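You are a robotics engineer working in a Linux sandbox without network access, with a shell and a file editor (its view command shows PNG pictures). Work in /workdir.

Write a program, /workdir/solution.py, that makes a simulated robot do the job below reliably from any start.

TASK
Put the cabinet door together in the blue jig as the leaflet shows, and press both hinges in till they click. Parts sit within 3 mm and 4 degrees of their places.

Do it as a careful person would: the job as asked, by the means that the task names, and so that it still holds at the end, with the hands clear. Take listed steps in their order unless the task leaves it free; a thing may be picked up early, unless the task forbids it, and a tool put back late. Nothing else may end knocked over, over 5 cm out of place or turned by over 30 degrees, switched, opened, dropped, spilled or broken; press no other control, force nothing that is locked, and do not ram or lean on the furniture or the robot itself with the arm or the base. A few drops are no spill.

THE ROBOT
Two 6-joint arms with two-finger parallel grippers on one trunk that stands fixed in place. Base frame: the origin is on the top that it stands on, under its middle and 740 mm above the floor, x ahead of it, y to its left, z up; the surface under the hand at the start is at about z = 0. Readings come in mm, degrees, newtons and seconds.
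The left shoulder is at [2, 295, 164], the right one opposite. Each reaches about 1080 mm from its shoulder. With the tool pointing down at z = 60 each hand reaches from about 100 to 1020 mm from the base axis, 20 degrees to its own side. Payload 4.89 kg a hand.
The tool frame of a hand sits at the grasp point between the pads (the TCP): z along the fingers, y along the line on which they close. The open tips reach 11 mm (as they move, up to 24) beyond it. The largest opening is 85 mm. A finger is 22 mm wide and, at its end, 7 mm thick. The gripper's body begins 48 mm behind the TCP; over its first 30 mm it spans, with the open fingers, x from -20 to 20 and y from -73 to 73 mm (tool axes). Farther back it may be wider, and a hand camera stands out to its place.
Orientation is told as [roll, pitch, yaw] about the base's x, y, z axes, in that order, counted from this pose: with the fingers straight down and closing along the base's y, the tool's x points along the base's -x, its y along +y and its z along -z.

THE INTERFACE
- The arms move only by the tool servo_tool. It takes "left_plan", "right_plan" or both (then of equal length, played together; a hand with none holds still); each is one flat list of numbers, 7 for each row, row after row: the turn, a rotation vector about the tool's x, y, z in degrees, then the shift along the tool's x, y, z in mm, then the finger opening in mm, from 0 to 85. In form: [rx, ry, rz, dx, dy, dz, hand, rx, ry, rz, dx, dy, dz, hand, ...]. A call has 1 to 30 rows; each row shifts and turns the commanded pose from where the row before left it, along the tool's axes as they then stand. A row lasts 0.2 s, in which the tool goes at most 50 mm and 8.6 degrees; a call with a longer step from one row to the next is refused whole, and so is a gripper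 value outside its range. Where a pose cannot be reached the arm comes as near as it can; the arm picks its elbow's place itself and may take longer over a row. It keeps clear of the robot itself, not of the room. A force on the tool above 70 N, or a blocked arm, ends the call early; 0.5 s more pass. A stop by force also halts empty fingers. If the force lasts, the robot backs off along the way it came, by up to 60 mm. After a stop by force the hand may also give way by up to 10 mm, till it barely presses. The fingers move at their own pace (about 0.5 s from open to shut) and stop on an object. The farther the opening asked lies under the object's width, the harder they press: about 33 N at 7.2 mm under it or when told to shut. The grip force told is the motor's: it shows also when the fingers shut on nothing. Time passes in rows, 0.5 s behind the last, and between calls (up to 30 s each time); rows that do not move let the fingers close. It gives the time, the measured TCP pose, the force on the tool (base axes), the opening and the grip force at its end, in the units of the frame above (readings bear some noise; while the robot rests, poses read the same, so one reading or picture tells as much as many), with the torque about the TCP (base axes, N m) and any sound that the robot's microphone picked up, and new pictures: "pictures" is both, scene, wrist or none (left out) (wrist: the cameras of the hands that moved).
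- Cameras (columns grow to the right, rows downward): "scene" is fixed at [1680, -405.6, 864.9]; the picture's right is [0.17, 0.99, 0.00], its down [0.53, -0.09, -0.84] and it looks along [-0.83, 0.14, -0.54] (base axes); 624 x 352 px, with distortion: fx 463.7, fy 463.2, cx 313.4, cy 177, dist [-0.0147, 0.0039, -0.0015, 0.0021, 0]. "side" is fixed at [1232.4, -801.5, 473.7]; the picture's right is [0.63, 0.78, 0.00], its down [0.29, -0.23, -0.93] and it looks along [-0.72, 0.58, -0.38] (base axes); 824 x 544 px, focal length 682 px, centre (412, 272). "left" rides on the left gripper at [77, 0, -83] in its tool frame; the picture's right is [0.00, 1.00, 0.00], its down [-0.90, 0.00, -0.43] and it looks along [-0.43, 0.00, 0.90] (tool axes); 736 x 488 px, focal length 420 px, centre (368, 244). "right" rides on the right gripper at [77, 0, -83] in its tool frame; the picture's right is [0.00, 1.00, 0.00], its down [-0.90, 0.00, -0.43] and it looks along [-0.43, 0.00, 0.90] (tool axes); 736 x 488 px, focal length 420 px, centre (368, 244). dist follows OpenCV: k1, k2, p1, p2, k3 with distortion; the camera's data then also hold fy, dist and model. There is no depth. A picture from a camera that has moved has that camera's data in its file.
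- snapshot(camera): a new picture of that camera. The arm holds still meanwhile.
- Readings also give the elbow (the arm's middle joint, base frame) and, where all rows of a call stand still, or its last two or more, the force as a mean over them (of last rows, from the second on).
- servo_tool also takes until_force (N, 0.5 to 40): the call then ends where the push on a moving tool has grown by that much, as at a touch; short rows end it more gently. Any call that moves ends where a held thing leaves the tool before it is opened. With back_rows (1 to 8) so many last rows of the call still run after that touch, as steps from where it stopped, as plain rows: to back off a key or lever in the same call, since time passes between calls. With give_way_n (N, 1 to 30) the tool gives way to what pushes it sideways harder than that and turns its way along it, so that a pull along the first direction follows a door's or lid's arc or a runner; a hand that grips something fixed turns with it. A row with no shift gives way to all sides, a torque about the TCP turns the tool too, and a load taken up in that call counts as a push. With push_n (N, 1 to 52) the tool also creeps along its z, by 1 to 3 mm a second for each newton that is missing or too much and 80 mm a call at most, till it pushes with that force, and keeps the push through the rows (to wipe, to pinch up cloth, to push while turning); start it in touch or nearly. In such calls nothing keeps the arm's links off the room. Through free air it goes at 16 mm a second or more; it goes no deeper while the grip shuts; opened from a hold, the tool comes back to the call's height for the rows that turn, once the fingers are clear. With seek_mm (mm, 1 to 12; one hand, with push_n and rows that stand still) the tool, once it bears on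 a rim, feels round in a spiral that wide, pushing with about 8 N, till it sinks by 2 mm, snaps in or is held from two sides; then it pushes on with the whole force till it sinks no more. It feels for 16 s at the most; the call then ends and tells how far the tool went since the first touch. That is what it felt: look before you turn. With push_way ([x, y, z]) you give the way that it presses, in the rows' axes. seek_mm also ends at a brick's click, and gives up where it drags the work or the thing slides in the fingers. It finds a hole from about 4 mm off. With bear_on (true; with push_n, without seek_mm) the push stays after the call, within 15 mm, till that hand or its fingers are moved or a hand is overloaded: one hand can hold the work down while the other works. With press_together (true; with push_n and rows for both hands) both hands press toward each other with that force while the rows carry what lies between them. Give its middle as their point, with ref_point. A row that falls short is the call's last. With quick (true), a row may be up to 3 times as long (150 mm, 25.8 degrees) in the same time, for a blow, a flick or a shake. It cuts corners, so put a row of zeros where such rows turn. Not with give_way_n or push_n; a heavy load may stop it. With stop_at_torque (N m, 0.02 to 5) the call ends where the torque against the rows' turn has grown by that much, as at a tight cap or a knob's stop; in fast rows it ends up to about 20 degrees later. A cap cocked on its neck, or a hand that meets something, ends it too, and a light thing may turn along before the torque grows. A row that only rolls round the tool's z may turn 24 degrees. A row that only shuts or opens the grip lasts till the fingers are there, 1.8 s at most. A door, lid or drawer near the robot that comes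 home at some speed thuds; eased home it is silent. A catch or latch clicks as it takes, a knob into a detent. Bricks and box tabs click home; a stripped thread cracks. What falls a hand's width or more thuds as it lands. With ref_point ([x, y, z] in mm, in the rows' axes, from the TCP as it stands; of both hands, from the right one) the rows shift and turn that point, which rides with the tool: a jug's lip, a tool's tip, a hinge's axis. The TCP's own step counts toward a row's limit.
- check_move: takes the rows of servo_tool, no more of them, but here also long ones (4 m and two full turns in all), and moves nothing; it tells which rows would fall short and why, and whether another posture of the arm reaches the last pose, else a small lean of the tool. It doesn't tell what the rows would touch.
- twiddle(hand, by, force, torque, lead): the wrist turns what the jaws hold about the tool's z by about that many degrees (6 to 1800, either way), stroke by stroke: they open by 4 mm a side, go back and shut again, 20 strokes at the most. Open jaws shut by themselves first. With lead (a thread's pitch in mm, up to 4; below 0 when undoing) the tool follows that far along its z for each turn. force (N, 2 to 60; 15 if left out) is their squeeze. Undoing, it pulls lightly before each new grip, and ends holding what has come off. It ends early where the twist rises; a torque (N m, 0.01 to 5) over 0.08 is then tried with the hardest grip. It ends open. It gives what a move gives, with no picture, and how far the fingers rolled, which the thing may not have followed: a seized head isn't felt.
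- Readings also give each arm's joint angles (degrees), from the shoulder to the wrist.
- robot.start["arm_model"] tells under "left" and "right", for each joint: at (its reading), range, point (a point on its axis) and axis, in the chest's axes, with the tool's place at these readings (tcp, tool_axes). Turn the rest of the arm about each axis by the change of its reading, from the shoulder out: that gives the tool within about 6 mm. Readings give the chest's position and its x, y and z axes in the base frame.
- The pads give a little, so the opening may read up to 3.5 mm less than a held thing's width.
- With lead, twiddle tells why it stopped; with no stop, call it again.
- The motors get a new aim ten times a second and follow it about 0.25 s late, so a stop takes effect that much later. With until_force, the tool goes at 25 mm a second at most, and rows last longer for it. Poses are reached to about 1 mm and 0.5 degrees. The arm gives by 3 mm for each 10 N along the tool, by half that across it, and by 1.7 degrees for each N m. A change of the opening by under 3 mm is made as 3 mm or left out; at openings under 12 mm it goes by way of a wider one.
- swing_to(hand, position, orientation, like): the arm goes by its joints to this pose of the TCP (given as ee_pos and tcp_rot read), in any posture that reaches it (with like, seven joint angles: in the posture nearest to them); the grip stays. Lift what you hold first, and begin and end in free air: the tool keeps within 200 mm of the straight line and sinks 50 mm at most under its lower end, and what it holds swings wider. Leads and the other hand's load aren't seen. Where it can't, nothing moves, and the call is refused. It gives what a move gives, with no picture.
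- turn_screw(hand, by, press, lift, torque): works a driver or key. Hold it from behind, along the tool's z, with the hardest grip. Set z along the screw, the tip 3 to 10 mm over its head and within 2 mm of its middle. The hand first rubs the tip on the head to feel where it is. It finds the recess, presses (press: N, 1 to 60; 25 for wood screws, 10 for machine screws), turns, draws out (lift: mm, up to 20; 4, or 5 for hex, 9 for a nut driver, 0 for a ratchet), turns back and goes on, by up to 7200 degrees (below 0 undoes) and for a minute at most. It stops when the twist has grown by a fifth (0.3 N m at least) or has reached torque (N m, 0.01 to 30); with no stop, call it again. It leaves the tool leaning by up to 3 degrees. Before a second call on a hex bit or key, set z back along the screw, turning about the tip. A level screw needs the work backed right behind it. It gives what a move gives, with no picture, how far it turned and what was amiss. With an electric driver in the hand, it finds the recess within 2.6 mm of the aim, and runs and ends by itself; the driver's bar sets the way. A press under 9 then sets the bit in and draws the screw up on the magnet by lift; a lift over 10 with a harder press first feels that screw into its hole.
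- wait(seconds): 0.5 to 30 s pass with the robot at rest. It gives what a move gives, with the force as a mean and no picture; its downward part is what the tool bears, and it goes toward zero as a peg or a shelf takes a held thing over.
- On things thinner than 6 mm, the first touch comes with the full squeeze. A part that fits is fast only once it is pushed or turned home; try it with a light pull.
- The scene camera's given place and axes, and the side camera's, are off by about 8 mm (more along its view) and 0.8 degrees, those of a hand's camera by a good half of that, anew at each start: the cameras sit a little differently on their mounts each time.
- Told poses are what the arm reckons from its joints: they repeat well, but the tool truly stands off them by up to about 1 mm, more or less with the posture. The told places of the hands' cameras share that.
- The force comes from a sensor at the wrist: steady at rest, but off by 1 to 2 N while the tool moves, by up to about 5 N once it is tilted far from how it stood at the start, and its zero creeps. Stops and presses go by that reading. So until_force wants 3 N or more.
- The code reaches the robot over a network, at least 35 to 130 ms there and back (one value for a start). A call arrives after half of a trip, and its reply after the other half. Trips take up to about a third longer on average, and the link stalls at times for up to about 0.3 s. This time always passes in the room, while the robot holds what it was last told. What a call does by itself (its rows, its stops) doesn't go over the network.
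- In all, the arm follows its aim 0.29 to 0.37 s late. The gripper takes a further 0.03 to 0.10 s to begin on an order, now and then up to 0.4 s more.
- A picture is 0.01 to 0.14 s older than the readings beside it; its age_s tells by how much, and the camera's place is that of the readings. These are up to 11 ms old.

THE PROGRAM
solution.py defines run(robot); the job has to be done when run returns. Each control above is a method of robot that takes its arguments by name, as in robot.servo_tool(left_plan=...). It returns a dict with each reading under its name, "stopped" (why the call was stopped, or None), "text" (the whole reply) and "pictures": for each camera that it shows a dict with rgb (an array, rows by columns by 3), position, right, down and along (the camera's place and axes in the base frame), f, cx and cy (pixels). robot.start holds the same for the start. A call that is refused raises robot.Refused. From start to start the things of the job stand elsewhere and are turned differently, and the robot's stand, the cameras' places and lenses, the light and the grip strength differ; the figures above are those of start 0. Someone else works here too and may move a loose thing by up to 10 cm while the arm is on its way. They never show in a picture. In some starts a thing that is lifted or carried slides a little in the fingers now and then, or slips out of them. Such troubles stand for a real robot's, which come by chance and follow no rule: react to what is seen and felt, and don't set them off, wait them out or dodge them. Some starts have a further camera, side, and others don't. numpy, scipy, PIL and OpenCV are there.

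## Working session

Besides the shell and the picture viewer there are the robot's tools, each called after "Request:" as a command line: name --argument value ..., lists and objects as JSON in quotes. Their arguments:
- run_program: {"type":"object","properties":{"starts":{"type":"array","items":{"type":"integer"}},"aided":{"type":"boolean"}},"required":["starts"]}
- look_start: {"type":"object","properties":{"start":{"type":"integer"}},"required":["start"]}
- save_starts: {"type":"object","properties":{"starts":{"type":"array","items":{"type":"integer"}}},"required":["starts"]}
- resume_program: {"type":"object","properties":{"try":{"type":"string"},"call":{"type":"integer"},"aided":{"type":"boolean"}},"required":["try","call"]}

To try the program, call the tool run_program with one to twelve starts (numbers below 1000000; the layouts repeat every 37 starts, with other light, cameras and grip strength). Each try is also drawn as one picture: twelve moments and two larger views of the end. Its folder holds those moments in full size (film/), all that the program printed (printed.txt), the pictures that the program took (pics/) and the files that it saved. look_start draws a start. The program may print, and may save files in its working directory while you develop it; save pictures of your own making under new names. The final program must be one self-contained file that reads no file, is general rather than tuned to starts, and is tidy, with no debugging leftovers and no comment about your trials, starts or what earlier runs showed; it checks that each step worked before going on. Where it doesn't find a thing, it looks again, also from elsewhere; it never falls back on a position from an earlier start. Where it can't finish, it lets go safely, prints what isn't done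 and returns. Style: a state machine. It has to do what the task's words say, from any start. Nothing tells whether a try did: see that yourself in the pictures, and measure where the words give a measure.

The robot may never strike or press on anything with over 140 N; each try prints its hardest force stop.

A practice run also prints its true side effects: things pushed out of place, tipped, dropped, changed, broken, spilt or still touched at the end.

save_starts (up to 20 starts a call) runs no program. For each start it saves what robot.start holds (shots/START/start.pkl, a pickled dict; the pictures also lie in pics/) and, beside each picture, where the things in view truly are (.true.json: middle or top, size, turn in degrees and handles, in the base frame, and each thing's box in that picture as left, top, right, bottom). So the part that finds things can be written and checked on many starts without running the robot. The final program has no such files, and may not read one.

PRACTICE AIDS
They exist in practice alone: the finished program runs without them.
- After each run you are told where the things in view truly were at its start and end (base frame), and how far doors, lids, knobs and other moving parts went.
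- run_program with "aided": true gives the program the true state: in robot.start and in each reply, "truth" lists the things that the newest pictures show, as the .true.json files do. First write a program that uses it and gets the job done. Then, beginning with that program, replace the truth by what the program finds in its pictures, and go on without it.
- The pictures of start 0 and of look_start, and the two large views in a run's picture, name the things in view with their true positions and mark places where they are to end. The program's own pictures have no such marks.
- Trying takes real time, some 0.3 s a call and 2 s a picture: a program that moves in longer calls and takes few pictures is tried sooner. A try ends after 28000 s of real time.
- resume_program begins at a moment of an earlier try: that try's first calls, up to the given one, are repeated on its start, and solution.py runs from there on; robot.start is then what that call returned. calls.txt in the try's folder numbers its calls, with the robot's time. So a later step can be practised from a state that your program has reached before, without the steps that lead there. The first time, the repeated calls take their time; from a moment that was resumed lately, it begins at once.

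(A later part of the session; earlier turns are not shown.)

```bash
cd /workdir; cat src/p4_vision.py src/p4b_search.py
```

```text
# ---------------------------------------------------------------- seeing

class Thing:
    """A shape at a pose.  slack is how far a fit may move it: mm and degrees on its own axes."""

    def __init__(self, kind, T=None, slack=None):
        self.kind, self.pose, self.slack = kind, T, slack
        self.shape = KIT if kind == 'kit' else SHAPES[kind]
        self.support = self.seen = self.merit = 0.0

    @property
    def middle(self):
        return moved(self.pose, self.shape.middle[None])[0]

    @property
    def solids(self):
        return self.shape.solids.at(self.pose)


def solids_of(things, base=None):
    return Solids((base.faces if base else []) + [f for thing in things for f in thing.solids.faces])


class Sight:
    """A camera's place and lens, and what of the robot stands in its way."""

    def __init__(self, T, lens, size, fingers=None, balls=None):
        self.pose, self.lens, self.size = T, np.array(lens, float), np.array(size)
        self.fingers, self.balls = fingers, balls

    def local(self, points):
        return (points - self.pose[:3, 3]) @ self.pose[:3, :3]

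    def pixels(self, points):
        p = self.local(points)
        return p[..., :2] / np.maximum(p[..., 2:], 1) * self.lens[0] + self.lens[1:]

    def rays(self, pixels):
        return np.c_[(pixels - self.lens[1:]) / self.lens[0], np.ones(len(pixels))] @ self.pose[:3, :3].T

    def robot_hit(self, rays):
        """Per ray: the share of its length at which it meets the robot."""
        share = np.full(len(rays), np.inf)
        if self.fingers is not None:
            share = self.fingers.hit(np.zeros(3), rays @ self.pose[:3, :3], 1.2)[0]
        if self.balls is not None:
            to, length = self.balls[:, :3] - self.pose[:3, 3], np.linalg.norm(rays, axis=1)
            along = (rays / length[:, None]).astype(np.float32) @ to.T.astype(np.float32)
            inside = along ** 2 - ((to ** 2).sum(1) - self.balls[:, 3] ** 2).astype(np.float32)
            enter = np.where((inside > 0) & (along > 0), along - np.sqrt(abs(inside)), np.inf)
            share = np.minimum(share, enter.min(1) / length)
        return share

    def shows(self, points, solids):
        uv = self.pixels(points)
        shown = ((uv > 5) & (uv < self.size - 6)).all(1) & (self.local(points)[:, 2] > 25)
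        rays = points[shown] - self.pose[:3, 3]
        shown[shown] = (solids.hit(self.pose[:3, 3], rays, -0.12)[0] >= 1) & (self.robot_hit(rays) >= 1)
        return shown

    def lone_edges(self, thing, solids):
        """Which edge points show, and for each of them 1 / the number of edges that run together there."""
        world = moved(thing.pose, thing.shape.edges)
        shown = self.shows(world, solids)
        if shown.sum() < 3:
            return shown, np.ones(shown.sum())
        uv, along = self.edge_terms(thing, shown)[:2]
        world, tangents = world[shown], thing.shape.tangents[shown] @ thing.pose[:3, :3].T
        spacing = thing.shape.step * self.lens[0] / self.local(world)[:, 2]
        i, j = cKDTree(uv).query_pairs(np.median(spacing) / 2 + 3, output_type='ndarray').T
        apart = uv[j] - uv[i]
        together = ((abs((along[i] * along[j]).sum(1)) > 0.9) & (abs((apart * along[i]).sum(1)) < spacing[i] / 2)
                    & (abs(apart[:, 0] * along[i, 1] - apart[:, 1] * along[i, 0]) < 2.5)
                    & (np.linalg.norm(np.cross(world[j] - world[i], tangents[i]), axis=1) > 0.8))
        return shown, 1 / (1 + np.bincount(np.r_[i[together], j[together]], minlength=len(uv)))

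    def edge_terms(self, thing, chosen):
        """For edge points: pixel, direction in the picture, and how the distance across the
        edge changes with a step of the thing and with a step of the camera."""
        points, R = thing.shape.edges[chosen], thing.pose[:3, :3]
        world = moved(thing.pose, points)
        uv, p = self.pixels(world), self.local(world)
        along = (self.pixels(world + 0.1 * thing.shape.tangents[chosen] @ R.T) - uv) * p[:, 2:] / self.lens[0] * 10
        facing = np.clip(np.linalg.norm(along, axis=1) * 2 - 0.3, 0, 1)
        along = unit(along)
        across = np.c_[-along[:, 1], along[:, 0]]
        g = np.c_[across, -(across * p[:, :2]).sum(1) / p[:, 2]] * self.lens[0] / p[:, 2:]
        h = g @ self.pose[:3, :3].T @ R
        return uv, along, facing, np.c_[h, np.radians(np.cross(points, h))], -np.c_[g, np.radians(np.cross(p, g))]

    def knowledge(self, thing, solids):
        """The information matrix that this sight gives about the thing's pose."""
        shown, lone = self.lone_edges(thing, solids)
        if len(lone) < 3:
            return np.zeros((6, 6))
        _, _, facing, J, _ = self.edge_terms(thing, shown)
        sharp = J.T @ (J * (0.02 * thing.shape.step * facing * lone ** 2)[:, None])
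        return sharp @ np.linalg.inv(np.eye(6) + np.diag([0.02] * 3 + [0.005] * 3) @ sharp)


class View(Sight):
    """A picture with its camera's pose."""

    def __init__(self, picture, camera, mount=np.eye(4), fingers=None, balls=None):
        rgb = np.ascontiguousarray(picture['rgb'][..., :3], np.uint8)
        f, cx, cy = picture['f'], picture['cx'] - 0.5, picture['cy'] - 0.5
        if picture.get('dist') is not None:
            lens = np.array([[f, 0, cx], [0, picture.get('fy', f), cy], [0, 0, 1.0]])
            plain = np.array([[f, 0, cx], [0, f, cy], [0, 0, 1.0]])
            rgb = cv2.undistort(rgb, lens, np.array(picture['dist'], float), None, plain)
        turned = Rotation.from_matrix(np.array([picture[k] for k in ('right', 'down', 'along')]).T)
        self.told, self.camera = pose(turned.as_matrix(), picture['position']), camera
        super().__init__(self.told @ mount, (f, cx, cy), rgb.shape[1::-1], fingers, balls)
        self.wobble = np.zeros(6)
        self.image = cv2.GaussianBlur(rgb.astype(np.float32), (0, 0), 0.7)

    def tints(self):
        """Per pixel: log red over green, log blue over green, log green."""
        log = np.log(cv2.GaussianBlur(self.image, (0, 0), 0.9) + 4)
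        return log[..., 0] - log[..., 1], log[..., 2] - log[..., 1], log[..., 1]

    def edge_offsets(self, uv, along, reach):
        """How far across each expected edge the picture's edge lies, and how clear it is."""
        across = np.c_[-along[:, 1], along[:, 0]]
        steps = np.arange(-reach - 1, reach + 1.01, 0.5)
        profile = 0
        for k in (-2, 0, 2):
            at = (uv[:, None] + steps[:, None] * across[:, None] + k * along[:, None]).astype(np.float32)
            profile = profile + cv2.remap(self.image, at[..., 0], at[..., 1], cv2.INTER_CUBIC,
                                          borderMode=cv2.BORDER_REPLICATE) / 3
        slope = np.linalg.norm(profile[:, 2:] - profile[:, :-2], axis=2)
        before, here, after, steps = slope[:, :-2], slope[:, 1:-1], slope[:, 2:], steps[2:-2]
        peaks = (here > before) & (here >= after) & (here > 3)
        merit = peaks * np.sqrt(here) * np.exp(-0.5 * (steps / (0.6 * reach)) ** 2)
        best = (np.arange(len(uv)), merit.argmax(1))
        bend = np.minimum(before[best] - 2 * here[best] + after[best], -1e-6)
        offset = steps[best[1]] + np.clip(0.25 * (before[best] - after[best]) / bend, -0.5, 0.5)
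        return offset, (merit[best] > 0) * np.minimum(here[best] / 14, 1)


WOBBLE = np.array([0.45] * 3 + [0.06] * 3)      # the arm's true pose about its told one
MOUNT_SLACK = np.array([4.0, 4.0, 8.0] + [0.5] * 3)


def align(views, things, reaches, mounts=None, hiding=(), wobble=False):
    """Moves the things that have slack till their edges lie on those in the pictures.

    The other things are landmarks; the hiding ones only stand in the way.  With wobble, each
    camera's pose is fitted too, and with mounts its seat on the hand.  Each thing is told the
    share of its visible edges that were found, and how many there are.
    """
    loose = [t for t in things if t.slack is not None]
    cameras = list(mounts or ())
    shaky = views if wobble else []
    slack = np.concatenate([t.slack for t in loose] + [MOUNT_SLACK] * len(cameras) + [WOBBLE] * len(shaky))
    blocks = np.arange(len(slack)).reshape(-1, 6)
    origins = [t.pose for t in loose]
    seats = [view.pose @ inv(from_step(view.wobble)) for view in shaky]
    state = np.concatenate([np.zeros(6 * len(loose))] + [to_step(mounts[c]) for c in cameras]
                           + [view.wobble for view in shaky])
    for turn_number, reach in enumerate(reaches):
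        if turn_number in (0, len(reaches) // 2, len(reaches) - 1):
            solids = solids_of([*things, *hiding])
            edges = [[view.lone_edges(thing, solids) for thing in things] for view in views]
        normal, pull = np.diag(slack ** -2.0), -state / slack ** 2
        found, visible = np.zeros((2, len(things)))
        for v, view in enumerate(views):
            for i, (thing, (shown, lone)) in enumerate(zip(things, edges[v])):
                if len(lone) < 3:
                    continue
                uv, along, facing, by_thing, by_camera = view.edge_terms(thing, shown)
                offset, clear = view.edge_offsets(uv, along, reach)
                weight = 0.15 * clear * facing * lone ** 2 / (1 + (offset / (0.3 * reach)) ** 2)
                counts = facing * lone * thing.shape.weights[shown]
                found[i] += counts @ (np.minimum(2 * clear, 1) * (abs(offset) < 1.2))
                visible[i] += counts.sum()
                terms = [(blocks[len(loose) + len(cameras) + v], by_camera)] if wobble else []
                if view.camera in cameras:
                    terms.append((blocks[len(loose) + cameras.index(view.camera)], by_camera))
                if thing in loose:
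                    terms.append((blocks[loose.index(thing)], by_thing))
                if terms:
                    index, J = np.concatenate([t[0] for t in terms]), np.hstack([t[1] for t in terms])
                    normal[np.ix_(index, index)] += J.T @ (J * weight[:, None])
                    pull[index] += J.T @ (weight * offset)
        state = state + np.linalg.solve(normal, pull) * (1.5 if reach > 2 else 1)
        steps = state.reshape(-1, 6)
        for thing, origin, step in zip(loose, origins, steps):
            thing.pose = origin @ from_step(step)
        for camera, step in zip(cameras, steps[len(loose):]):
            mounts[camera] = from_step(step)
        for view, seat, step in zip(shaky, seats, steps[len(loose) + len(cameras):]):
            view.wobble = step
            view.pose = (view.told @ mounts[view.camera] if view.camera in cameras else seat) @ from_step(step)
    for thing, good, count in zip(things, found, visible):
        thing.support, thing.seen = good / max(count, 1), count


def lookup(image, uv):
    """The image's values at pixels, and which pixels lie in it."""
    size = np.array(image.shape[1::-1])
    inside = ((uv > 0) & (uv < size - 1)).all(-1)
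    at = (np.clip(uv, 0, size - 1) + 0.5).astype(np.int32)
    return image[at[..., 1], at[..., 0]], inside


def climb(poses, merit, spreads, keep, tries=16):
    """Improves the best poses by random steps of shrinking spread; the best comes first."""
    for spread, count in zip(spreads, keep):
        poses = poses[np.argsort(-merit(poses, spread))[:count]]
        for _ in range(3):
            steps = RNG.normal(size=(len(poses), tries, 6)) * spread * (RNG.random((len(poses), tries, 6)) < 0.6)
            steps[:, 0] = 0
            near = poses[:, None] @ from_step(steps.reshape(-1, 6)).reshape(-1, tries, 4, 4)
            best = merit(near.reshape(-1, 4, 4), spread).reshape(-1, tries).argmax(1)
            poses = near[np.arange(len(poses)), best]
    return poses[np.argsort(-merit(poses, spreads[-1]))]


def spot_kit(views):
    """The kit's rough pose, from the green of the board and the blue of the jig; and how well it fits."""
    board = np.array([(x, y, 12) for x in np.linspace(-395, 395, 24) for y in np.linspace(-148, 148, 9)
                      if abs(x) > 185 or y < 0])
    rim = np.array([(x, y, 0) for x in np.linspace(-410, 410, 24) for y in (-182, 182)]
                   + [(x, y, 0) for x in (-432, 432) for y in np.linspace(-160, 160, 12)])
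    jig = np.array([(x, y, 24) for x in np.linspace(-165, 165, 10) for y in (18, 70, 122)]
                   + [(s * 155, 60, z) for s in SIDES for z in np.linspace(60, 215, 10)])
    maps = []
    for view in views:
        red, blue, _ = view.tints()
        is_blue = (blue - red > 0.35) & (blue > 0.08)
        maps.append((((red < -0.05) & (blue < -0.05)).astype(np.float32), is_blue.astype(np.float32)))

    def merit(poses, _=None):
        total = 0
        for points, colour, sign in ((board, 0, 1), (rim, 0, -1), (jig, 1, 1)):
            world = moved(poses, points)
            seen = [lookup(m[colour], view.pixels(world)) for view, m in zip(views, maps)]
            count = sum(inside.sum(1) for _, inside in seen)
            total = total + sign * sum((value * inside).sum(1) for value, inside in seen) / (count + len(points) / 4)
        return total

    grid = box(np.arange(200, 900, 50), np.arange(-600, 600, 50), (0,))
    poses = (shift(grid)[:, None] @ turn(Z, np.arange(0, 360, 15))).reshape(-1, 4, 4)
    flat = np.array([1, 1, 0, 0, 0, 0.25])
    best = climb(poses, merit, [25 * flat, 10 * flat, 3 * flat], [30, 8, 3])[:1]
    return best[0], merit(best)[0]


# ---------------------------------------------------------------- finding the parts

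class Clues:
    """What one picture says about where a part may be: pixels that nothing known explains, and edges."""

    CELL = 4

    def __init__(self, view, kit, known, near=None):
        self.view = view
        self.range = view.pose[2, 3] - 30 if near is None else max(view.local(near)[2], 80)
        columns, rows = view.size // self.CELL
        grid = np.stack(np.meshgrid(np.arange(columns), np.arange(rows)), -1).reshape(-1, 2)
        rays, eye = view.rays((grid + 0.5) * self.CELL - 0.5), view.pose[:3, 3]
        depth, which = solids_of([kit] + known).hit(eye, rays)
        ground = np.where(which < 0, 3, np.append(KIT_COLOURS, 4)[np.minimum(which, len(KIT_COLOURS))])
        robot = view.robot_hit(rays)
        table = moved(inv(kit.pose), eye + rays * (-eye[2] / np.minimum(rays[:, 2:], -1e-6)))
        beyond = (abs(table[:, 0]) > 640) | (table[:, 1] < -330) | (table[:, 1] > np.where(table[:, 0] < 10, 175, 230))
        ground[(ground == 3) & beyond] = 4
        ground[robot < depth] = 4

        def spread_out(values):
            return cv2.resize(values.reshape(rows, columns), tuple(view.size), interpolation=cv2.INTER_NEAREST)

        red, blue, light = view.tints()
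        green = (red < -0.05) & (blue < -0.12) & (light > 3.8)
        if green.sum() < 500:
            red, blue, light = red + 0.17, blue + 0.29, light - 4.8
        else:
            red, blue, light = (c - np.median(c[green]) for c in (red, blue, light))
        unlike = [(np.hypot(red, blue) - 0.13) / 0.05, (0.3 - blue + red) / 0.15,
                  np.maximum((light + 0.1) / 0.15, np.minimum(red - blue - 0.15, light + 0.8) / 0.08),
                  (np.maximum(blue + 0.12, 0) * 0.85 + (0.39 - red) * 0.55 - 0.12) / 0.06, np.zeros_like(red)]
        self.strange = np.ones_like(red)
        for colour, measure in enumerate(unlike):
            near = cv2.dilate(spread_out((ground == colour).astype(np.uint8)), np.ones((5, 5))) > 0
            self.strange[near] = np.clip(measure[near], -1, self.strange[near])
        self.depth = spread_out(np.minimum(depth, robot).astype(np.float32))

        gx, gy = (cv2.Sobel(np.log(view.image + 12), cv2.CV_32F, *d) / 8 for d in ((1, 0), (0, 1)))
        grain = np.stack([(gy * gy - gx * gx).sum(2), -2 * (gx * gy).sum(2)], -1)
        power = np.linalg.norm(grain, axis=2, keepdims=True)
        self.grains = {0: grain / (power + 0.004)}

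    def grain(self, level):
        """The edges' doubled directions, blurred over 2 ** level pixels."""
        if level not in self.grains:
            self.grains[level] = cv2.GaussianBlur(self.grains[0], (0, 0), 2 ** level) * np.hypot(1, 0.7 * 2 ** level)
        return self.grains[level]

    def _sample(self, image, p):
        uv = p[..., :2] / np.maximum(p[..., 2:], 1) * self.view.lens[0] + self.view.lens[1:]
        depth, inside = lookup(self.depth, uv)
        return lookup(image, uv)[0], inside & (p[..., 2] < depth + 8) & (p[..., 2] > 25)

    def at(self, points):
        value, shown = self._sample(self.strange, self.view.local(points))
        return value * shown

    def merit(self, shape, poses, blur, count):
        """For each pose: how well the shape covers strange pixels, and its edges lie on edges."""
        merits = np.zeros(len(poses))
        middles = moved(poses, shape.middle[None])[:, 0]
        uv, distance = self.view.pixels(middles), self.view.local(middles)[:, 2]
        border = np.ptp(shape.corners, axis=0).max() / 2 * self.view.lens[0] / np.maximum(distance[:, None], 1)
        near = ((uv > -border) & (uv < self.view.size + border)).all(1) & (distance > 0)
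        if not near.any():
            return merits
        M = (inv(self.view.pose) @ poses[near]).astype(np.float32)
        turned = M[:, :3, :3].swapaxes(1, 2)
        p = moved(M, shape.skin[:count].astype(np.float32))
        facing = -(shape.normals[:count].astype(np.float32) @ turned * p).sum(2) / np.linalg.norm(p, axis=2)
        value, shown = self._sample(self.strange, p)
        nearness = np.minimum(self.range / np.maximum(p[..., 2], 1), 1.5) ** 2
        cover = (np.maximum(facing, 0) * nearness * value * shown).mean(1)

        some = shape.outline[:count]
        p, t = moved(M, shape.edges[some].astype(np.float32)), shape.tangents[some].astype(np.float32) @ turned
        front = np.minimum(*((shape.sides[some, k].astype(np.float32) @ turned * p).sum(2) for k in (0, 1))) < 0
        dx, dy = (t[..., k] - p[..., k] / np.maximum(p[..., 2], 1) * t[..., 2] for k in (0, 1))
        length = np.hypot(dx, dy) + 1e-6
        level = int(np.clip(np.round(np.log2(blur * self.view.lens[0] / np.median(distance[near]))), 0, 4))
        grain, shown = self._sample(self.grain(level), p)
        match = np.clip((grain[..., 0] * (dx * dx - dy * dy) + grain[..., 1] * 2 * dx * dy) / length ** 2, -0.2, 0.9)
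        merits[near] = 2.5 * cover + 2.5 * ((match - 0.15) * length * front * shown).mean(1)
        return merits


RESTS = {'plain stile': [(Z, 2), (-Z, 2), (Y, 1), (-Y, 1)],
         'bored stile': [(Z, 2), (-Z, 2), (Y, 1), (-Y, 1)],
         'panel': [(Z, 2), (Y, 2)],
         'rail': [(Y, 6), (X, 1), (-X, 1), (Z, 1), (Y + Z, 1), (Z - Y, 1)],
         'hinge': [(Z, 12), (-Z, 2), (Y, 1), (-Y, 1), (X, 1)]}      # a part's upward axis, and how usual it is
TWINS = {'plain stile': [turn(X, 180)], 'bored stile': [turn(X, 180), turn(Y, 180), turn(Z, 180)],
         'panel': [], 'rail': [turn(Z, 180)], 'hinge': []}           # turns that leave the outline nearly alike
FREE = np.array([8.0] * 3 + [8.0] * 3)


def guesses(kind, clue, count):
    """Resting poses that put the part on strange pixels, along the edges there; and the points at those pixels."""
    shape, view = SHAPES[kind], clue.view
    rows, columns = np.nonzero(cv2.erode(clue.strange, np.ones((4, 4))) > 0.5)
    if not len(rows):
        return np.zeros((0, 4, 4)), np.zeros((0, 3))
    pixels = np.c_[columns, rows][RNG.integers(0, len(rows), count)]
    grain = lookup(clue.grain(3), pixels)[0]
    angle = np.arctan2(grain[:, 1], grain[:, 0]) / 2
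    drop, aside = (view.rays(uv) for uv in (pixels, pixels + np.c_[np.cos(angle), np.sin(angle)]))
    drop, aside = (rays / np.minimum(rays[:, 2:], -1e-3) for rays in (drop, aside))
    yaw = np.degrees(np.arctan2(*(aside - drop).T[1::-1])) + 90 * RNG.integers(0, 4, count)
    wild = RNG.random((count, 1)) ** 2 * (0.25 if 'stile' in kind else 1)
    ups, shares = map(np.array, zip(*RESTS[kind]))
    ups = ups[RNG.choice(len(ups), count, p=shares / shares.sum())]
    lean = from_step(RNG.normal(size=(count, 6)) * wild * [0, 0, 0, 22, 22, 25])
    poses = turn(Z, yaw) @ lean @ inv(axes(ups, np.where(ups[:, :1] == 0, X, Y)))
    floor = RNG.choice([0, 12, 12, 12], count) + RNG.exponential(12, count) * (RNG.random(count) < 0.4)
    poses[:, 2, 3] = floor - moved(poses, shape.corners[::3])[..., 2].min(1)
    spots = moved(poses, shape.skin[RNG.integers(0, len(shape.skin), (count, 3))])
    spots = spots[np.arange(count), spots[..., 2].argmax(1)]
    points = view.pose[:3, 3] + drop * (spots[:, 2:] - view.pose[2, 3])
    return shift(points - spots) @ poses, points


def best_fit(kind, poses, clues, hiding, spreads, keep, resting=True):
    """Brings rough poses to fit the pictures; gives the best as a thing."""
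    shape, views = SHAPES[kind], [clue.view for clue in clues]
    lever = np.minimum(np.degrees(2.5 / np.sqrt(np.ptp(shape.corners, axis=0) ** 2 @ (1 - np.eye(3)))), 2)

    solids = solids_of(hiding, TABLE.at(hiding[0].pose))
    probes = np.vstack([shape.corners[RNG.permutation(len(shape.corners))[:30]], shape.skin[:20]])

    def merit(poses, spread, count=90):
        total = sum(clue.merit(shape, poses, 0.8 * spread[0], count) for clue in clues)
        if resting and len(poses) < 3000:
            points = moved(poses, probes)
            height = solids.near(points[:, 0], 320).distance(points).min(1)
            total -= 0.1 * np.maximum(-height - 1 - spread[0] / 2, 0) + 0.03 * np.maximum(height - 5 - spread[0], 0)
        return total

    def polished(T):
        thing = Thing(kind, T, FREE)
        align(views, [thing], [5, 4, 4, 3, 3, 2, 2], hiding=hiding)
        thing.merit = max(merit(thing.pose[None], [1.0], 600)[0], 0) ** 0.5 * thing.support
        return thing

    def distinct(poses, count):
        chosen = []
        for T in poses:
            if len(chosen) < count and all(gap(T, U)[0] > 3 or gap(T, U)[1] > 4 for U in chosen):
                chosen.append(T)
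        return chosen

    steps = [s * np.r_[1, 1, 1, lever] for s in spreads]
    things = [polished(T) for T in distinct(climb(poses, merit, steps, keep), 4)]
    best = max(things, key=lambda thing: thing.merit)
    for twin in [np.eye(4)] + TWINS[kind]:
        shaken = best.pose @ twin @ from_step(RNG.normal(size=(12, 6)) * 2 * steps[-1])
        things += [polished(T) for T in [best.pose @ twin] + distinct(climb(shaken, merit, steps[-2:], [12, 6]), 2)]
    return max(things, key=lambda thing: thing.merit)


def search(kind, views, kit, known, near=None):
    """Looks for a part of this kind among what the known things leave unexplained; None if it isn't there."""
    clues = [Clues(view, kit, known, near) for view in views]
    for _ in range(3):
        poses, points = map(np.concatenate, zip(*(guesses(kind, clue, 32000 // len(clues)) for clue in clues)))
        votes, local = np.array([clue.at(points) for clue in clues]), moved(inv(kit.pose), points)
        good = (abs(local[:, 0]) < 620) & (abs(local[:, 1] + 30) < 250)
        if near is not None:
            good &= np.linalg.norm(points[:, :2] - near[:2], axis=1) < 280
        liking = votes.sum(0) + 2 * np.minimum(votes, 0).sum(0) + RNG.normal(size=len(points)) * 1.5
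        poses = poses[good][np.argsort(-liking[good])[:8000]]
        if kind == 'panel':
            poses = np.concatenate([poses, [kit.pose @ PANEL_CLIPS]])
        if len(poses):
            thing = best_fit(kind, poses, clues, [kit] + known, [7, 4, 2, 1], [120, 50, 20, 10])
            if is_credible(thing, clues, [kit] + known):
                return thing
    return None


def refit(part, views, kit, known):
    """The part as these pictures show it near its known pose; None if it isn't there."""
    clues = [Clues(view, kit, known, part.middle) for view in views]
    poses = part.pose @ from_step(RNG.normal(size=(40, 6)) * np.linspace(0, 4, 40)[:, None])
    thing = best_fit(part.kind, poses, clues, [kit] + known, [2, 1], [16, 8])
    return thing if is_credible(thing, clues, [kit] + known) else None


def is_credible(thing, clues, hiding):
    """Whether the thing's edges were found, and its faces lie on pixels that nothing else explains."""
    points, normals = moved(thing.pose, thing.shape.skin), thing.shape.normals @ thing.pose[:3, :3].T
    solids, votes = solids_of([thing] + hiding), []
    for clue in clues:
        facing = (normals * unit(clue.view.pose[:3, 3] - points)).sum(1)
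        votes.append(clue.at(points) * clue.view.shows(points, solids) * facing ** 2)
    thing.cover = np.maximum(votes, 0).sum() / max(np.abs(votes).sum(), 2)
    return thing.seen > 60 and thing.support > 0.62 and thing.cover > (0.5 if thing.kind == 'hinge' else 0.72)
```

```bash
cd /workdir; cat dev/dbg.py dev/data.py dev/p1.py dev/fake.py dev/mont.py; ls; ls runs runs/010_start1; cat runs/010_start1/printed.txt | cut -c1-260
```

```text
import pickle
np.set_printoptions(precision=2, suppress=True, linewidth=200)
def note(*a):
    print(*[('%.2f' % x if isinstance(x, (float, np.floating)) else x) for x in a], flush=True)
def tell(cell, p):
    T = inv(cell.kit.pose) @ p.pose
    note('  ', p.kind, T[:3, 3].round(1), 'x', T[:3, 0], 'up', T[2, :3], 'sup', p.support, int(p.seen), 'cover', getattr(p, 'cover', 0))
SHOTS = [0]
def shot(cell, views, name, part=None):
    SHOTS[0] += 1
    things = [t for t in cell.things() if part is None or t.kind != part.kind or gap(t.pose, part.pose)[0] > 25] + ([part] if part else [])
    solids, ims = solids_of(things), []
    for v in views:
        im = np.ascontiguousarray(v.image[..., ::-1].clip(0, 255).astype(np.uint8))
        for t in things:
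            P = moved(t.pose, t.shape.edges); P = P[v.shows(P, solids)]
            for u in v.pixels(P):
                cv2.circle(im, tuple(u.round().astype(int)), 0, (0, 0, 255) if t is part else (255, 255, 0) if t.kind == 'kit' else (255, 0, 255), -1)
        ims.append(im)
    cv2.imwrite('d%02d_%s.jpg' % (SHOTS[0], name), np.hstack(ims), [1, 93])
    pickle.dump(([(v.camera, v.told, v.pose, v.wobble, v.fingers and v.fingers.faces, v.balls) for v in views], [(t.kind, t.pose) for t in cell.things()], part and (part.kind, part.pose)),
                open('d%02d_%s.pkl' % (SHOTS[0], name), 'wb'))
import sys,glob,json,pickle,time,os;sys.path.insert(0,'/workdir');sys.path.insert(0,'/workdir/dev')
import numpy as np,cv2
np.set_printoptions(precision=2,suppress=True,linewidth=170)
import lib as S
from lib import *
from lay import things
from mont import mont
STARTS=[0,1,2,4,5,8,13,16,19,23,25,26]
def pic(f):
    j=json.load(open(f[:-4]+'.json'));j['rgb']=cv2.imread(f)[...,::-1];return j
def survey(s):
    d=sorted(glob.glob(f'/workdir/runs/00[78]_start{s}'))[0]
    kit,rec=pickle.load(open(d+'/survey.pkl','rb'))
    fs=[f for f in sorted(glob.glob(d+'/pics/*.png')) if '/000_' not in f]
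    fingers=Solids.around(gripper_clouds(85)).at(inv(CAMERA))
    return kit,[View(pic(f),c,np.eye(4),fingers,b) for f,(c,t,b) in zip(fs,rec)]
def truth(s):
    os.chdir('/workdir');T=things(s)
    b=[t for t in T if t['name']=='door panel'][0]
    K=shift(b['centre'][0],b['centre'][1],0)@turn(Z,135)@shift(-295,-40,0)
    return K,T
def draw(view,things,scale=1,col=None,solids=None):
    im=cv2.resize(view.image[...,::-1].clip(0,255).astype(np.uint8),None,fx=scale,fy=scale,interpolation=cv2.INTER_CUBIC)
    solids=solids or solids_of(things)
    for i,t in enumerate(things):
        P=moved(t.pose,t.shape.edges);P=P[view.shows(P,solids)]
        c=(255,255,0) if t.kind=='kit' else [(0,0,255),(255,0,255),(0,255,255),(0,140,255)][i%4]
        for u in view.pixels(P): cv2.circle(im,tuple(((u+.5)*scale-.5).round().astype(int)),0 if scale<2 else 1,c,-1)
    return im
def calibrated(s):
    K0,V=survey(s);K,P,mounts,vp=pickle.load(open('/workdir/dev/cal.pkl','rb'))[s]
    for v,(p,w) in zip(V,vp):
        v.pose,v.wobble=p,w;v.fingers=Solids.around(gripper_clouds(85)).at(inv(CAMERA@mounts[v.camera]))
    return V,Thing('kit',K),[Thing('bored stile',P[0]),Thing('panel',P[1])],mounts
def load_shot(f):
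    """views, things, part of a dumped shot"""
    d=os.path.dirname(f);V,T,P=pickle.load(open(f,'rb'));js={g:json.load(open(g[:-4]+'.json')) for g in sorted(glob.glob(d+'/pics/*.png'))}
    out=[]
    for c,told,p,w,fi,b in V:
        m=[g for g,j in js.items() if g.endswith(c+'.png') and np.linalg.norm(np.array(j['position'])-told[:3,3])<.12]
        v=View(pic(m[0]),c,np.eye(4),fi and Solids(fi),b);v.pose,v.wobble=p,w;v.files=m;out.append(v)
    return out,[Thing(*t) for t in T],P and Thing(*P)
import builtins
def note(*a):
    print(*[('%.2f' % x if isinstance(x, (float, np.floating)) else x) for x in a], flush=True)
S.note=note;S.shot=lambda *a:0;S.tell=lambda *a:0
from fake import Fake
def job_from(s,things):
    """a job on the kinematic fake with these things known"""
    j=Job(Fake(s,S));c=j.cell;c.kit.pose=things[0].pose;c.parts=list(things[1:]);c.park(j.watcher)
    for pl in j.places:
        for p in c.parts:
            if p.kind==pl.kind and np.linalg.norm((inv(c.kit.pose)@p.pose)[:3,3]-pl.pose[:3,3])<6: pl.part=p
    return j
from data import *
V,T,P=load_shot('/workdir/runs/010_start1/d17_locate.pkl');j=job_from(1,T);c=j.cell;part=j.loose('rail')[0];Ki=inv(c.kit.pose)
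for g in GRIPS['rail']:
    t0=time.time();tk,op=taking_room(c,j.worker,part,g,g.tools);print(g.axis,(tk>0).sum(),time.time()-t0)
    for i in np.flatnonzero(tk>0): U=Ki@part.pose@g.tools[i];print('  tip',moved(g.tools[i],tip_reach(57)*Z[None])[0],'z',U[:3,2],'x',U[:3,0],tk[i].round(1),op[i],g.quality[i].round(2))
    for pl in j.rails:
        for goal,gates in j.goals(pl):
            r=placing_room(c,j.worker,part,g.width,g.tools,goal,gates);print('place',(r>=.5).sum())
    if g.axis==0:
        goal,gates=j.goals(j.rails[0])[0];r=placing_room(c,j.worker,part,g.width,g.tools,goal,gates)
        import collections;print(collections.Counter((tuple((Ki@goal@t)[:3,2].round(2).tolist()),int(np.sign((Ki@goal@t)[2,0]-(Ki@goal@t)[1,0]*-1))) for t in g.tools[r>=.5]))
import sys,pickle,time;sys.path.insert(0,'/workdir')
import numpy as np
np.set_printoptions(precision=2,suppress=True,linewidth=170)
from lay import things
def truthT(t,S):
    return S.shift(t['centre'])@S.turn(S.Z,t['yaw'])
class Fake:
    """kinematic stand-in for the robot: no pictures"""
    class Refused(Exception):pass
    def __init__(s,n,S):
        s.S=S;s.start=pickle.load(open(f'/workdir/shots/{n}/start.pkl','rb'));s.r=dict(s.start);s.L={h:S.Linkage(h,s.start) for h in S.HANDS}
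        s.T={h:S.pose(S.Rotation.from_euler('xyz',s.r[h+'_tcp_rot'],degrees=True).as_matrix(),s.r[h+'_ee_pos'])@S.DOWN for h in S.HANDS}
    def servo_tool(s,**kw):
        S=s.S;s.r=dict(s.r)
        for h in S.HANDS:
            if h+'_plan' in kw:
                rows=np.reshape(kw[h+'_plan'],(-1,7));assert len(rows)<=30
                for r in rows:
                    assert np.linalg.norm(r[:3])<8.6 and np.linalg.norm(r[3:6])<50,r
                    s.T[h]=s.T[h]@S.from_step(np.r_[r[3:6],r[:3]])
                s.r['time_s']+=len(rows)*.2+.6;s.r[h+'_opening']=rows[-1,6]
                s.r[h+'_ee_pos']=s.T[h][:3,3];s.r[h+'_tcp_rot']=S.Rotation.from_matrix((s.T[h]@S.DOWN)[:3,:3]).as_euler('xyz',degrees=True)
                s.r[h+'_joint angles']=np.insert(s.L[h].joints(s.T[h])[0],2,0)
        return s.r
    def snapshot(s,camera):
        p=dict(s.start['pictures'][camera])
        if camera in s.T:
            C=s.T[camera]@s.S.CAMERA;p.update(position=C[:3,3],right=C[:3,0],down=C[:3,1],along=C[:3,2])
        return {'pictures':{camera:p}}
import cv2,sys,numpy as np
def mont(files,out='/workdir/pics/m.png',cols=2,scale=1.0,flip=False,label=True):
    ims=[]
    for f in files:
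        i=cv2.imread(f) if isinstance(f,str) else f
        if flip:i=i[::-1,::-1].copy()
        i=cv2.resize(i,None,fx=scale,fy=scale,interpolation=cv2.INTER_CUBIC if scale>1 else cv2.INTER_AREA)
        if label and isinstance(f,str): cv2.putText(i,'/'.join(f.split('/')[-3:]).replace('/pics',''),(3,14),0,.45,(0,255,255),1)
        ims.append(i)
    H=max(i.shape[0] for i in ims);W=max(i.shape[1] for i in ims)
    ims=[cv2.copyMakeBorder(i,0,H-i.shape[0],0,W-i.shape[1],0) for i in ims]
    while len(ims)%cols: ims.append(np.zeros_like(ims[0]))
    cv2.imwrite(out,np.vstack([np.hstack(ims[i:i+cols]) for i in range(0,len(ims),cols)]))
if __name__=='__main__':
    mont(sys.argv[3:],cols=int(sys.argv[1]),scale=float(sys.argv[2]))
dev
lay.py
pics
runs
shots
solution.py
src
start0
runs:
003_start0
004_start22
005_start22
006_start21
007_start0
008_start1
008_start13
008_start16
008_start19
008_start2
008_start23
008_start25
008_start26
008_start4
008_start5
008_start8
009_start1
010_start1

runs/010_start1:
calls.txt
d01_survey.jpg
d01_survey.pkl
d02_locate.jpg
d02_locate.pkl
d03_still.jpg
d03_still.pkl
d04_still.jpg
d04_still.pkl
d05_measure.jpg
d05_measure.pkl
d06_measure.jpg
d06_measure.pkl
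d07_measure.jpg
d07_measure.pkl
d08_measure.jpg
d08_measure.pkl
d09_released.jpg
d09_released.pkl
d10_locate.jpg
d10_locate.pkl
d11_still.jpg
d11_still.pkl
d12_still.jpg
d12_still.pkl
d13_measure.jpg
d13_measure.pkl
d14_measure.jpg
d14_measure.pkl
d15_measure.jpg
d15_measure.pkl
d16_released.jpg
d16_released.pkl
d17_locate.jpg
d17_locate.pkl
film
film.png
pics
printed.txt
solution.py
STATE survey 0.00
kit [ 533.01 -186.77    0.26    0.03   -0.04  135.03] 0.86 [array([-0.66, -1.8 ,  0.13, -0.19, -0.16, -0.3 ]), array([ 4.17,  2.57, -3.17,  0.15, -0.07, -0.17])]
bores -99.43
bores -9.43
bores -62.18
bores 60.38
kit [ 533.07 -186.74    0.08    0.04   -0.07  135.03] 0.89 [array([-0.86, -2.08,  0.22, -0.23, -0.15, -0.31]), array([ 4.23,  2.58, -2.87,  0.15, -0.07, -0.18])]
   panel [295.1  40.2  73.9] x [-1. -0. -0.] up [-0. -0.  1.] sup 0.96 887 cover 0.96
   plain stile [ -0.1 -58.   40.4] x [-1. -0.  0.] up [ 0. -0.  1.] sup 0.95 1453 cover 1.00
   bored stile [  -0.  -124.5   40.9] x [ 1.  0. -0.] up [-0.  0.  1.] sup 0.94 1108 cover 0
   rail [-223.    30.1   23.7] x [-1.   -0.07 -0.06] up [-0.06  1.   -0.  ] sup 0.90 904 cover 1.00
   rail [-338.   -11.1   22.5] x [ 0.37  0.93 -0.01] up [-0.01  1.   -0.  ] sup 0.91 1050 cover 1.00
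   hinge [235.1 -23.5  25.1] x [-0.26 -0.96  0.08] up [0.08 0.02 1.  ] sup 0.86 1515 cover 0.98
   hinge [ 313.6 -179.1   14.7] x [0.14 0.97 0.2 ] up [0.2  0.03 0.98] sup 0.88 1254 cover 0.95
STATE choose 43.10
choose plain stile [[0.]] [ 0.  40.  52.5]
STATE locate 43.10
   plain stile [  0.2 -57.9  39.9] x [-1.  0. -0.] up [-0. -0.  1.] sup 0.85 624 cover 1.00
STATE take 82.80
plan 78 4.30 43.00 [-0.    0.   29.79] [ 0.  0. -1.] [-1.  0. -0.]
still 0.87 216.00 1.00 [ 0.    0.43  1.19 -0.25 -0.09  0.06]
still 0.93 143.33 1.00 [-0.    0.57  0.95  0.01  0.07 -0.01]
gripped 18.70 [-0.1  0.3  1.3] [-0.05 -0.13 -0.54 -0.2   0.12 -0.03]
lifted 18.70 [ 0.5  0.6 -2.4]
STATE carry 103.10
STATE line_up 116.60
measured [ 1.86  0.55  0.64 -0.49 -0.35 -0.  ] sup 0.96 318.85 [array([ 0.39, -0.73,  0.04,  0.06,  0.05,  0.03]), array([-0.15,  0.05, -0.11, -0.01,  0.02, -0.  ])]
gate 0 [  0.24 -24.13 128.04   0.24   0.08   0.13]
measured [ 0.23  0.32  0.13  0.23  0.05 -0.  ] sup 0.96 448.23 [array([ 0.61, -0.15, -0.1 ,  0.01,  0.06,  0.04]), array([ 0.05,  0.06, -0.13, -0.  ,  0.03,  0.01])]
gate 1 [ -0.21  -3.   106.88   0.07  -0.07   0.03]
measured [-0.05 -0.27  0.23  0.2  -0.02 -0.01] sup 0.96 726.17 [array([ 0.44, -0.55, -0.01,  0.03,  0.05,  0.02]), array([-0.18,  0.12, -0.22, -0.01, -0.01,  0.  ]), array([-0.08,  0.09, -0.18, -0.01,  0.03,  0.01])]
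gate 2 [ 0.09 -0.62 33.2  -0.03  0.31  0.02]
STATE insert 161.40
mouth [ 0.16 -0.69 29.6  -0.03  0.31  0.02]
push 7 [-0.11 -0.03  0.4  -0.03  0.11  0.02] [-0.28  0.42  1.  ] stopped in row 24 (right hand): the force on the tool changed by as much as was asked; the commanded pose now lies on the row's line, as far along as the tool got None 18.70
push 12 [ 0.08 -0.03  0.21 -0.03  0.01  0.02] [-0.28  0.14  1.  ] stopped in row 5 (right hand): the force on the tool changed by as much as was asked; the commanded pose now lies on the row's line, as far along as the tool got None 18.70
push 18 [ 0.01 -0.1   0.01 -0.03  0.01  0.02] [ 1.78  3.03 14.7 ] None None 18.70
push 24 [-0.13 -0.18 -1.81 -0.03  0.41 -0.08] [ 4.34  6.41 26.5 ] None None 18.70
ght_gripper_force: 25.8
right_joint angles: [9.1, 10.7, 0.0, 120.8, 131.8, 90.8, -125.9]
right_elbow: [137.1, -401.0, 582.1]
right joints allow a turn about the tool's z of: [300.0, -50.0]
chest position: [0.1, 0.0, 163.9]
chest axes: [[1.0, 0.0, 0.0004], [0.0, 1.0, -0.0002], [-0.0004, 0.0002, 1.0]]
measured [-0.01 -0.22  1.47 -0.09 -0.61 -0.02] sup 0.90 407.67 [array([-0.04, -0.05,  0.01,  0.01,  0.  ,  0.01]), array([ 0.05,  0.06, -0.13, -0.  ,  0.03,  0.  ])]
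seated [-0.13 -0.4  -0.34 -0.12 -0.2  -0.1 ]
STATE release 182.60
released [-0.03 -0.28 -0.01 -0.28 -0.02 -0.02] 0.90
STATE choose 188.90
choose rail [[-1.7  -2.52]
 [-3.24 -0.82]] [121.6  40.  134. ]
STATE locate 197.60
   rail [-338.4  -11.    22.4] x [ 0.37  0.93 -0.  ] up [-0.  1.  0.] sup 0.80 801 cover 1.00
STATE take 211.00
plan 24 3.83 81.00 [  0.    11.98 -10.  ] [ 0. -1.  0.] [ 0. -0. -1.]
still 0.87 310.54 1.00 [-0.    0.28 -0.46  0.41  0.04 -0.19]
still 0.81 236.27 1.00 [ 0.18  0.3  -0.27  0.16  0.03  0.1 ]
gripped 56.90 [0.2 0.5 0. ] [0.07 0.12 0.64 0.18 0.03 0.37]
lifted 56.90 [ 0.7 -0.1 -0.5]
STATE carry 232.80
STATE line_up 243.50
measured [ 1.08 -0.77 -0.84  0.3  -0.13  0.4 ] sup 0.82 518.16 [array([ 0.2 , -0.22, -0.15,  0.02,  0.03,  0.01]), array([-0.18, -0.42,  0.17,  0.02, -0.01,  0.  ])]
gate 0 [-13.85 -34.26  35.78   0.29   0.21   0.29]
measured [ 0.15 -0.07  0.04  0.12  0.01  0.13] sup 0.87 631.28 [array([ 0.07, -0.34,  0.16,  0.02,  0.01,  0.01]), array([-0.12, -0.2 , -0.03,  0.02, -0.01,  0.02]), array([-0.14, -0.34,  0.12,  0.01, -0.01, -0.  ])]
gate 1 [-2.02 -0.89 12.59 -0.33  0.31 -0.34]
STATE insert 269.20
mouth [ 0.15  0.1   9.68  0.03 -0.08  0.06]
push 7 [ 0.08 -0.09  0.3   0.11 -0.15  0.06] [0.   0.28 1.9 ] stopped in row 11 (right hand): the force on the tool changed by as much as was asked; the commanded pose now lies on the row's line, as far along as the tool got None 56.90
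push 12 [ 0.2  -0.09  0.3   0.11 -0.14  0.16] [0.14 0.71 2.4 ] stopped in row 5 (right hand): the force on the tool changed by as much as was asked; the commanded pose now lies on the row's line, as far along as the tool got None 56.90
push 18 [ 0.2  -0.07  0.32  0.22 -0.15  0.16] [-0.14 -0.    2.5 ] stopped in row 5 (right hand): the force on the tool changed by as much as was asked; the commanded pose now lies on the row's line, as far along as the tool got None 56.90
push 24 [ 0.23 -0.04  0.16  0.41 -0.2   0.06] [-0.4  -1.29 21.7 ] None None 56.90
right_gripper_force: 25.6
right_joint angles: [30.6, 54.8, 0.0, 60.2, 25.0, 105.3, 0.1]
right_elbow: [355.0, -236.9, 409.1]
right joints allow a turn about the tool's z of: [170.0, -170.0]
chest position: [0.1, 0.0, 163.9]
chest axes: [[1.0, 0.0, 0.0003], [0.0, 1.0, -0.0001], [-0.0003, 0.0001, 1.0]]
measured [ 0.17 -0.04 -0.05 -0.26 -0.09 -0.13] sup 0.85 381.63 [array([-0.11, -0.24,  0.1 ,  0.02, -0.01,  0.01]), array([-0.15, -0.36,  0.11,  0.01, -0.01, -0.01])]
seated [ 0.4  -0.17  0.21  0.15 -0.11  0.18]
STATE release 284.00
released [ 0.28  0.04  0.4   0.21 -0.1   0.22] 0.83
STATE choose 290.40
choose rail [[0.]] [-121.6   40.   134. ]
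STATE locate 299.10
   rail [-223.4   29.9   22.3] x [-1.   -0.07 -0.  ] up [-0.  1.  0.] sup 0.87 644 cover 1.00
STATE take 316.90
no grip for the rail among 0
STATE recover 316.90
```

View /workdir/runs/010_start1/film.png

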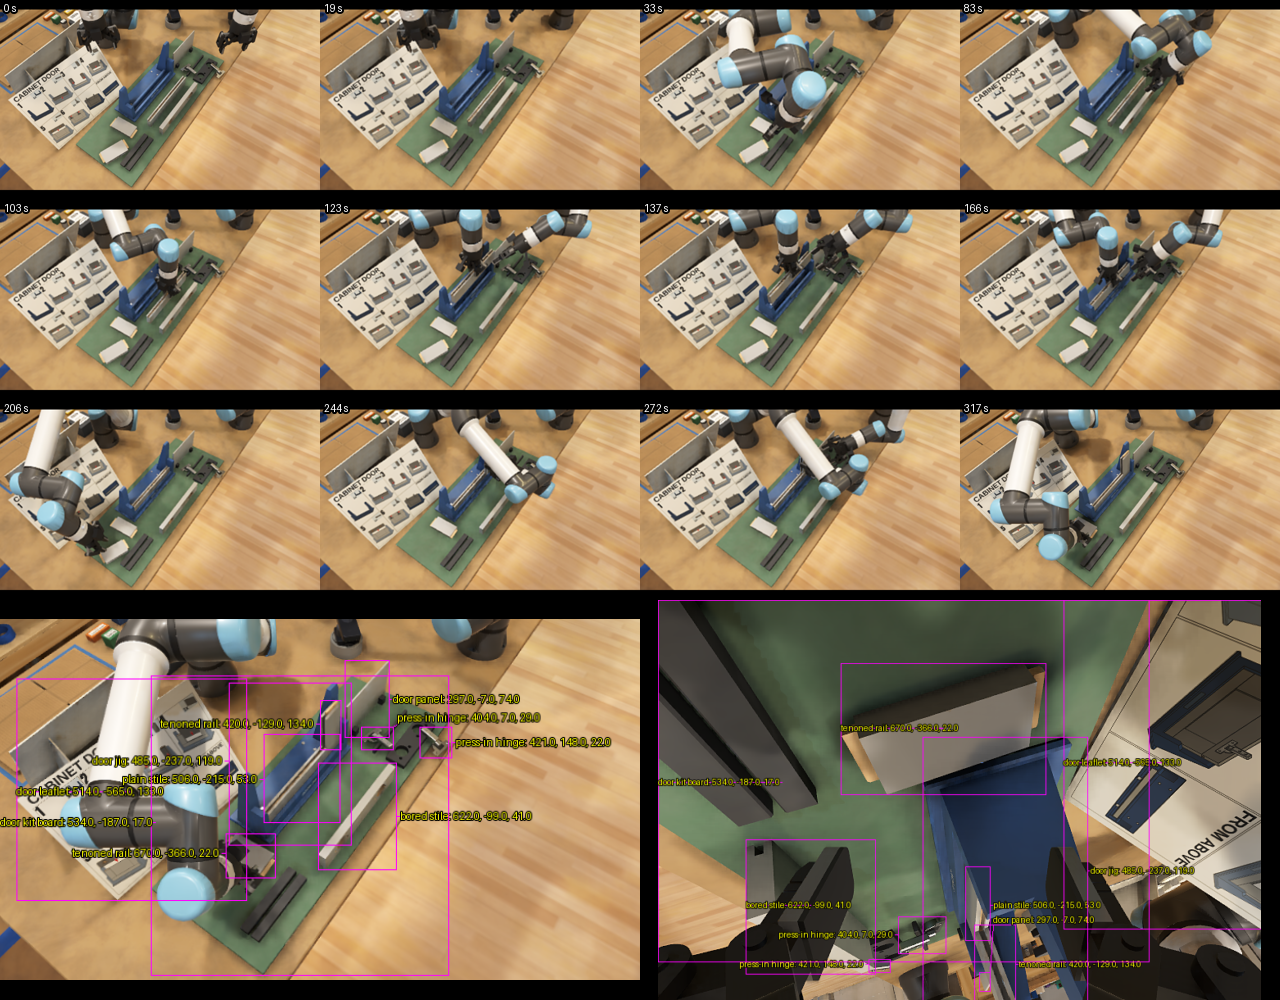

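```bash
cd /workdir/dev; python p1.py; cat ../lay.py | head -30
```

```text
0 22 0.6763508319854736
  tip [  0.   -5.5 -34. ] z [ 0.04  0.26 -0.96] x [ 0.08 -0.96 -0.26] 6.0 81.0 0.48
  tip [  0.   -5.5 -34. ] z [ 0.04  0.26 -0.96] x [-0.08  0.96  0.26] 6.0 81.0 0.48
  tip [  0.   -5.5 -26. ] z [ 0.04  0.26 -0.96] x [ 0.08 -0.96 -0.26] 4.6 81.0 0.7
  tip [  0.   -5.5 -26. ] z [ 0.04  0.26 -0.96] x [-0.08  0.96  0.26] 4.6 81.0 0.7
  tip [  0.   0. -34.] z [-0.01  0.71 -0.71] x [ 0.09 -0.7  -0.71] 7.3 81.0 -0.7
  tip [  0.   0. -34.] z [ 0.01  0.5  -0.87] x [ 0.09 -0.86 -0.5 ] 9.4 81.0 -0.15
  tip [  0.   0. -34.] z [ 0.04  0.26 -0.96] x [ 0.08 -0.96 -0.26] 10.5 81.0 0.36
  tip [  0.   0. -34.] z [-0.01  0.71 -0.71] x [-0.09  0.7   0.71] 7.3 81.0 -0.7
  tip [  0.   0. -34.] z [ 0.01  0.5  -0.87] x [-0.09  0.86  0.5 ] 9.4 81.0 -0.15
  tip [  0.   0. -34.] z [ 0.04  0.26 -0.96] x [-0.08  0.96  0.26] 10.5 81.0 0.36
  tip [  0.   0. -26.] z [ 0.01  0.5  -0.87] x [ 0.09 -0.86 -0.5 ] 5.8 81.0 0.08
  tip [  0.   0. -26.] z [ 0.04  0.26 -0.96] x [ 0.08 -0.96 -0.26] 4.7 81.0 0.59
  tip [  0.   0. -26.] z [-0.01  0.71 -0.71] x [-0.09  0.7   0.71] 7.3 81.0 -0.43
  tip [  0.   0. -26.] z [ 0.01  0.5  -0.87] x [-0.09  0.86  0.5 ] 5.8 81.0 0.08
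  tip [  0.   0. -26.] z [ 0.04  0.26 -0.96] x [-0.08  0.96  0.26] 4.7 81.0 0.59
  tip [  0.   0. -18.] z [ 0.01  0.5  -0.87] x [ 0.09 -0.86 -0.5 ] 3.6 73.0 0.3
  tip [  0.   0. -18.] z [-0.01  0.71 -0.71] x [-0.09  0.7   0.71] 4.3 81.0 -0.2
  tip [  0.   0. -18.] z [ 0.01  0.5  -0.87] x [-0.09  0.86  0.5 ] 3.6 73.0 0.3
  tip [  0.   0. -10.] z [ 0.01  0.5  -0.87] x [ 0.09 -0.86 -0.5 ] 3.0 73.0 0.52
  tip [  0.   0. -10.] z [-0.01  0.71 -0.71] x [-0.09  0.7   0.71] 3.2 73.0 0.02
  tip [  0.   0. -10.] z [ 0.01  0.5  -0.87] x [-0.09  0.86  0.5 ] 3.0 73.0 0.52
  tip [0. 0. 0.] z [-0.01  0.71 -0.71] x [-0.09  0.7   0.71] 2.7 73.0 0.29
place 60
place 60
place 0
place 0
Counter({((0.0, 0.5, -0.87), -1): 10, ((0.0, 0.5, -0.87), 1): 10, ((0.0, 0.26, -0.97), -1): 7, ((0.0, 0.26, -0.97), 1): 7, ((0.0, 0.97, -0.26), -1): 6, ((0.0, 0.87, -0.5), -1): 5, ((0.0, 0.71, -0.71), -1): 5, ((0.0, 0.87, -0.5), 1): 5, ((0.0, 0.71, -0.71), 1): 5})
1 0 0.08771705627441406
place 60
place 60
place 0
place 0
import json,glob,numpy as np,pickle,sys
def things(s):
    T={}
    for f in glob.glob(f'shots/{s}/pics/*.true.json'):
        for t in json.load(open(f))['things']:
            T[(t['name'],tuple(t['centre']))]=t
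    return list(T.values())
if __name__=='__main__':
  for s in range(int(sys.argv[1]),int(sys.argv[2])):
    T=things(s); st=pickle.load(open(f'shots/{s}/start.pkl','rb'))
    b=([t for t in T if t['name']=='door kit board']+[dict(centre=[534,-187,17],yaw=135,size='??')])[0]
    j=([t for t in T if t['name']=='door jig']+[dict(centre=0,yaw=0)])[0]
    print('---',s,list(st['pictures']),'board',b['centre'],b['yaw'],b['size'],'jig',j['centre'],j['yaw'],'L',st['left_ee_pos'],'R',st['right_ee_pos'], 'scene',st['pictures']['scene']['position'])
    a=np.radians(b['yaw']);R=np.array([[np.cos(a),np.sin(a)],[-np.sin(a),np.cos(a)]])
    for t in sorted(T,key=lambda t:t['name']):
        if t is b: continue
        p=R@(np.array(t['centre'][:2])-b['centre'][:2])
        print('   %-15s %7.0f %7.0f z %4.0f yaw %5.0f tilt %3.0f'%(t['name'],*p,t['centre'][2],(t['yaw']-b['yaw']+180)%360-180,t['tilt']),t['size'],t['foot_top_z'],{k:v for k,v in t.items() if k not in('name','centre','size','yaw','tilt','foot_top_z','box')} or '')
```

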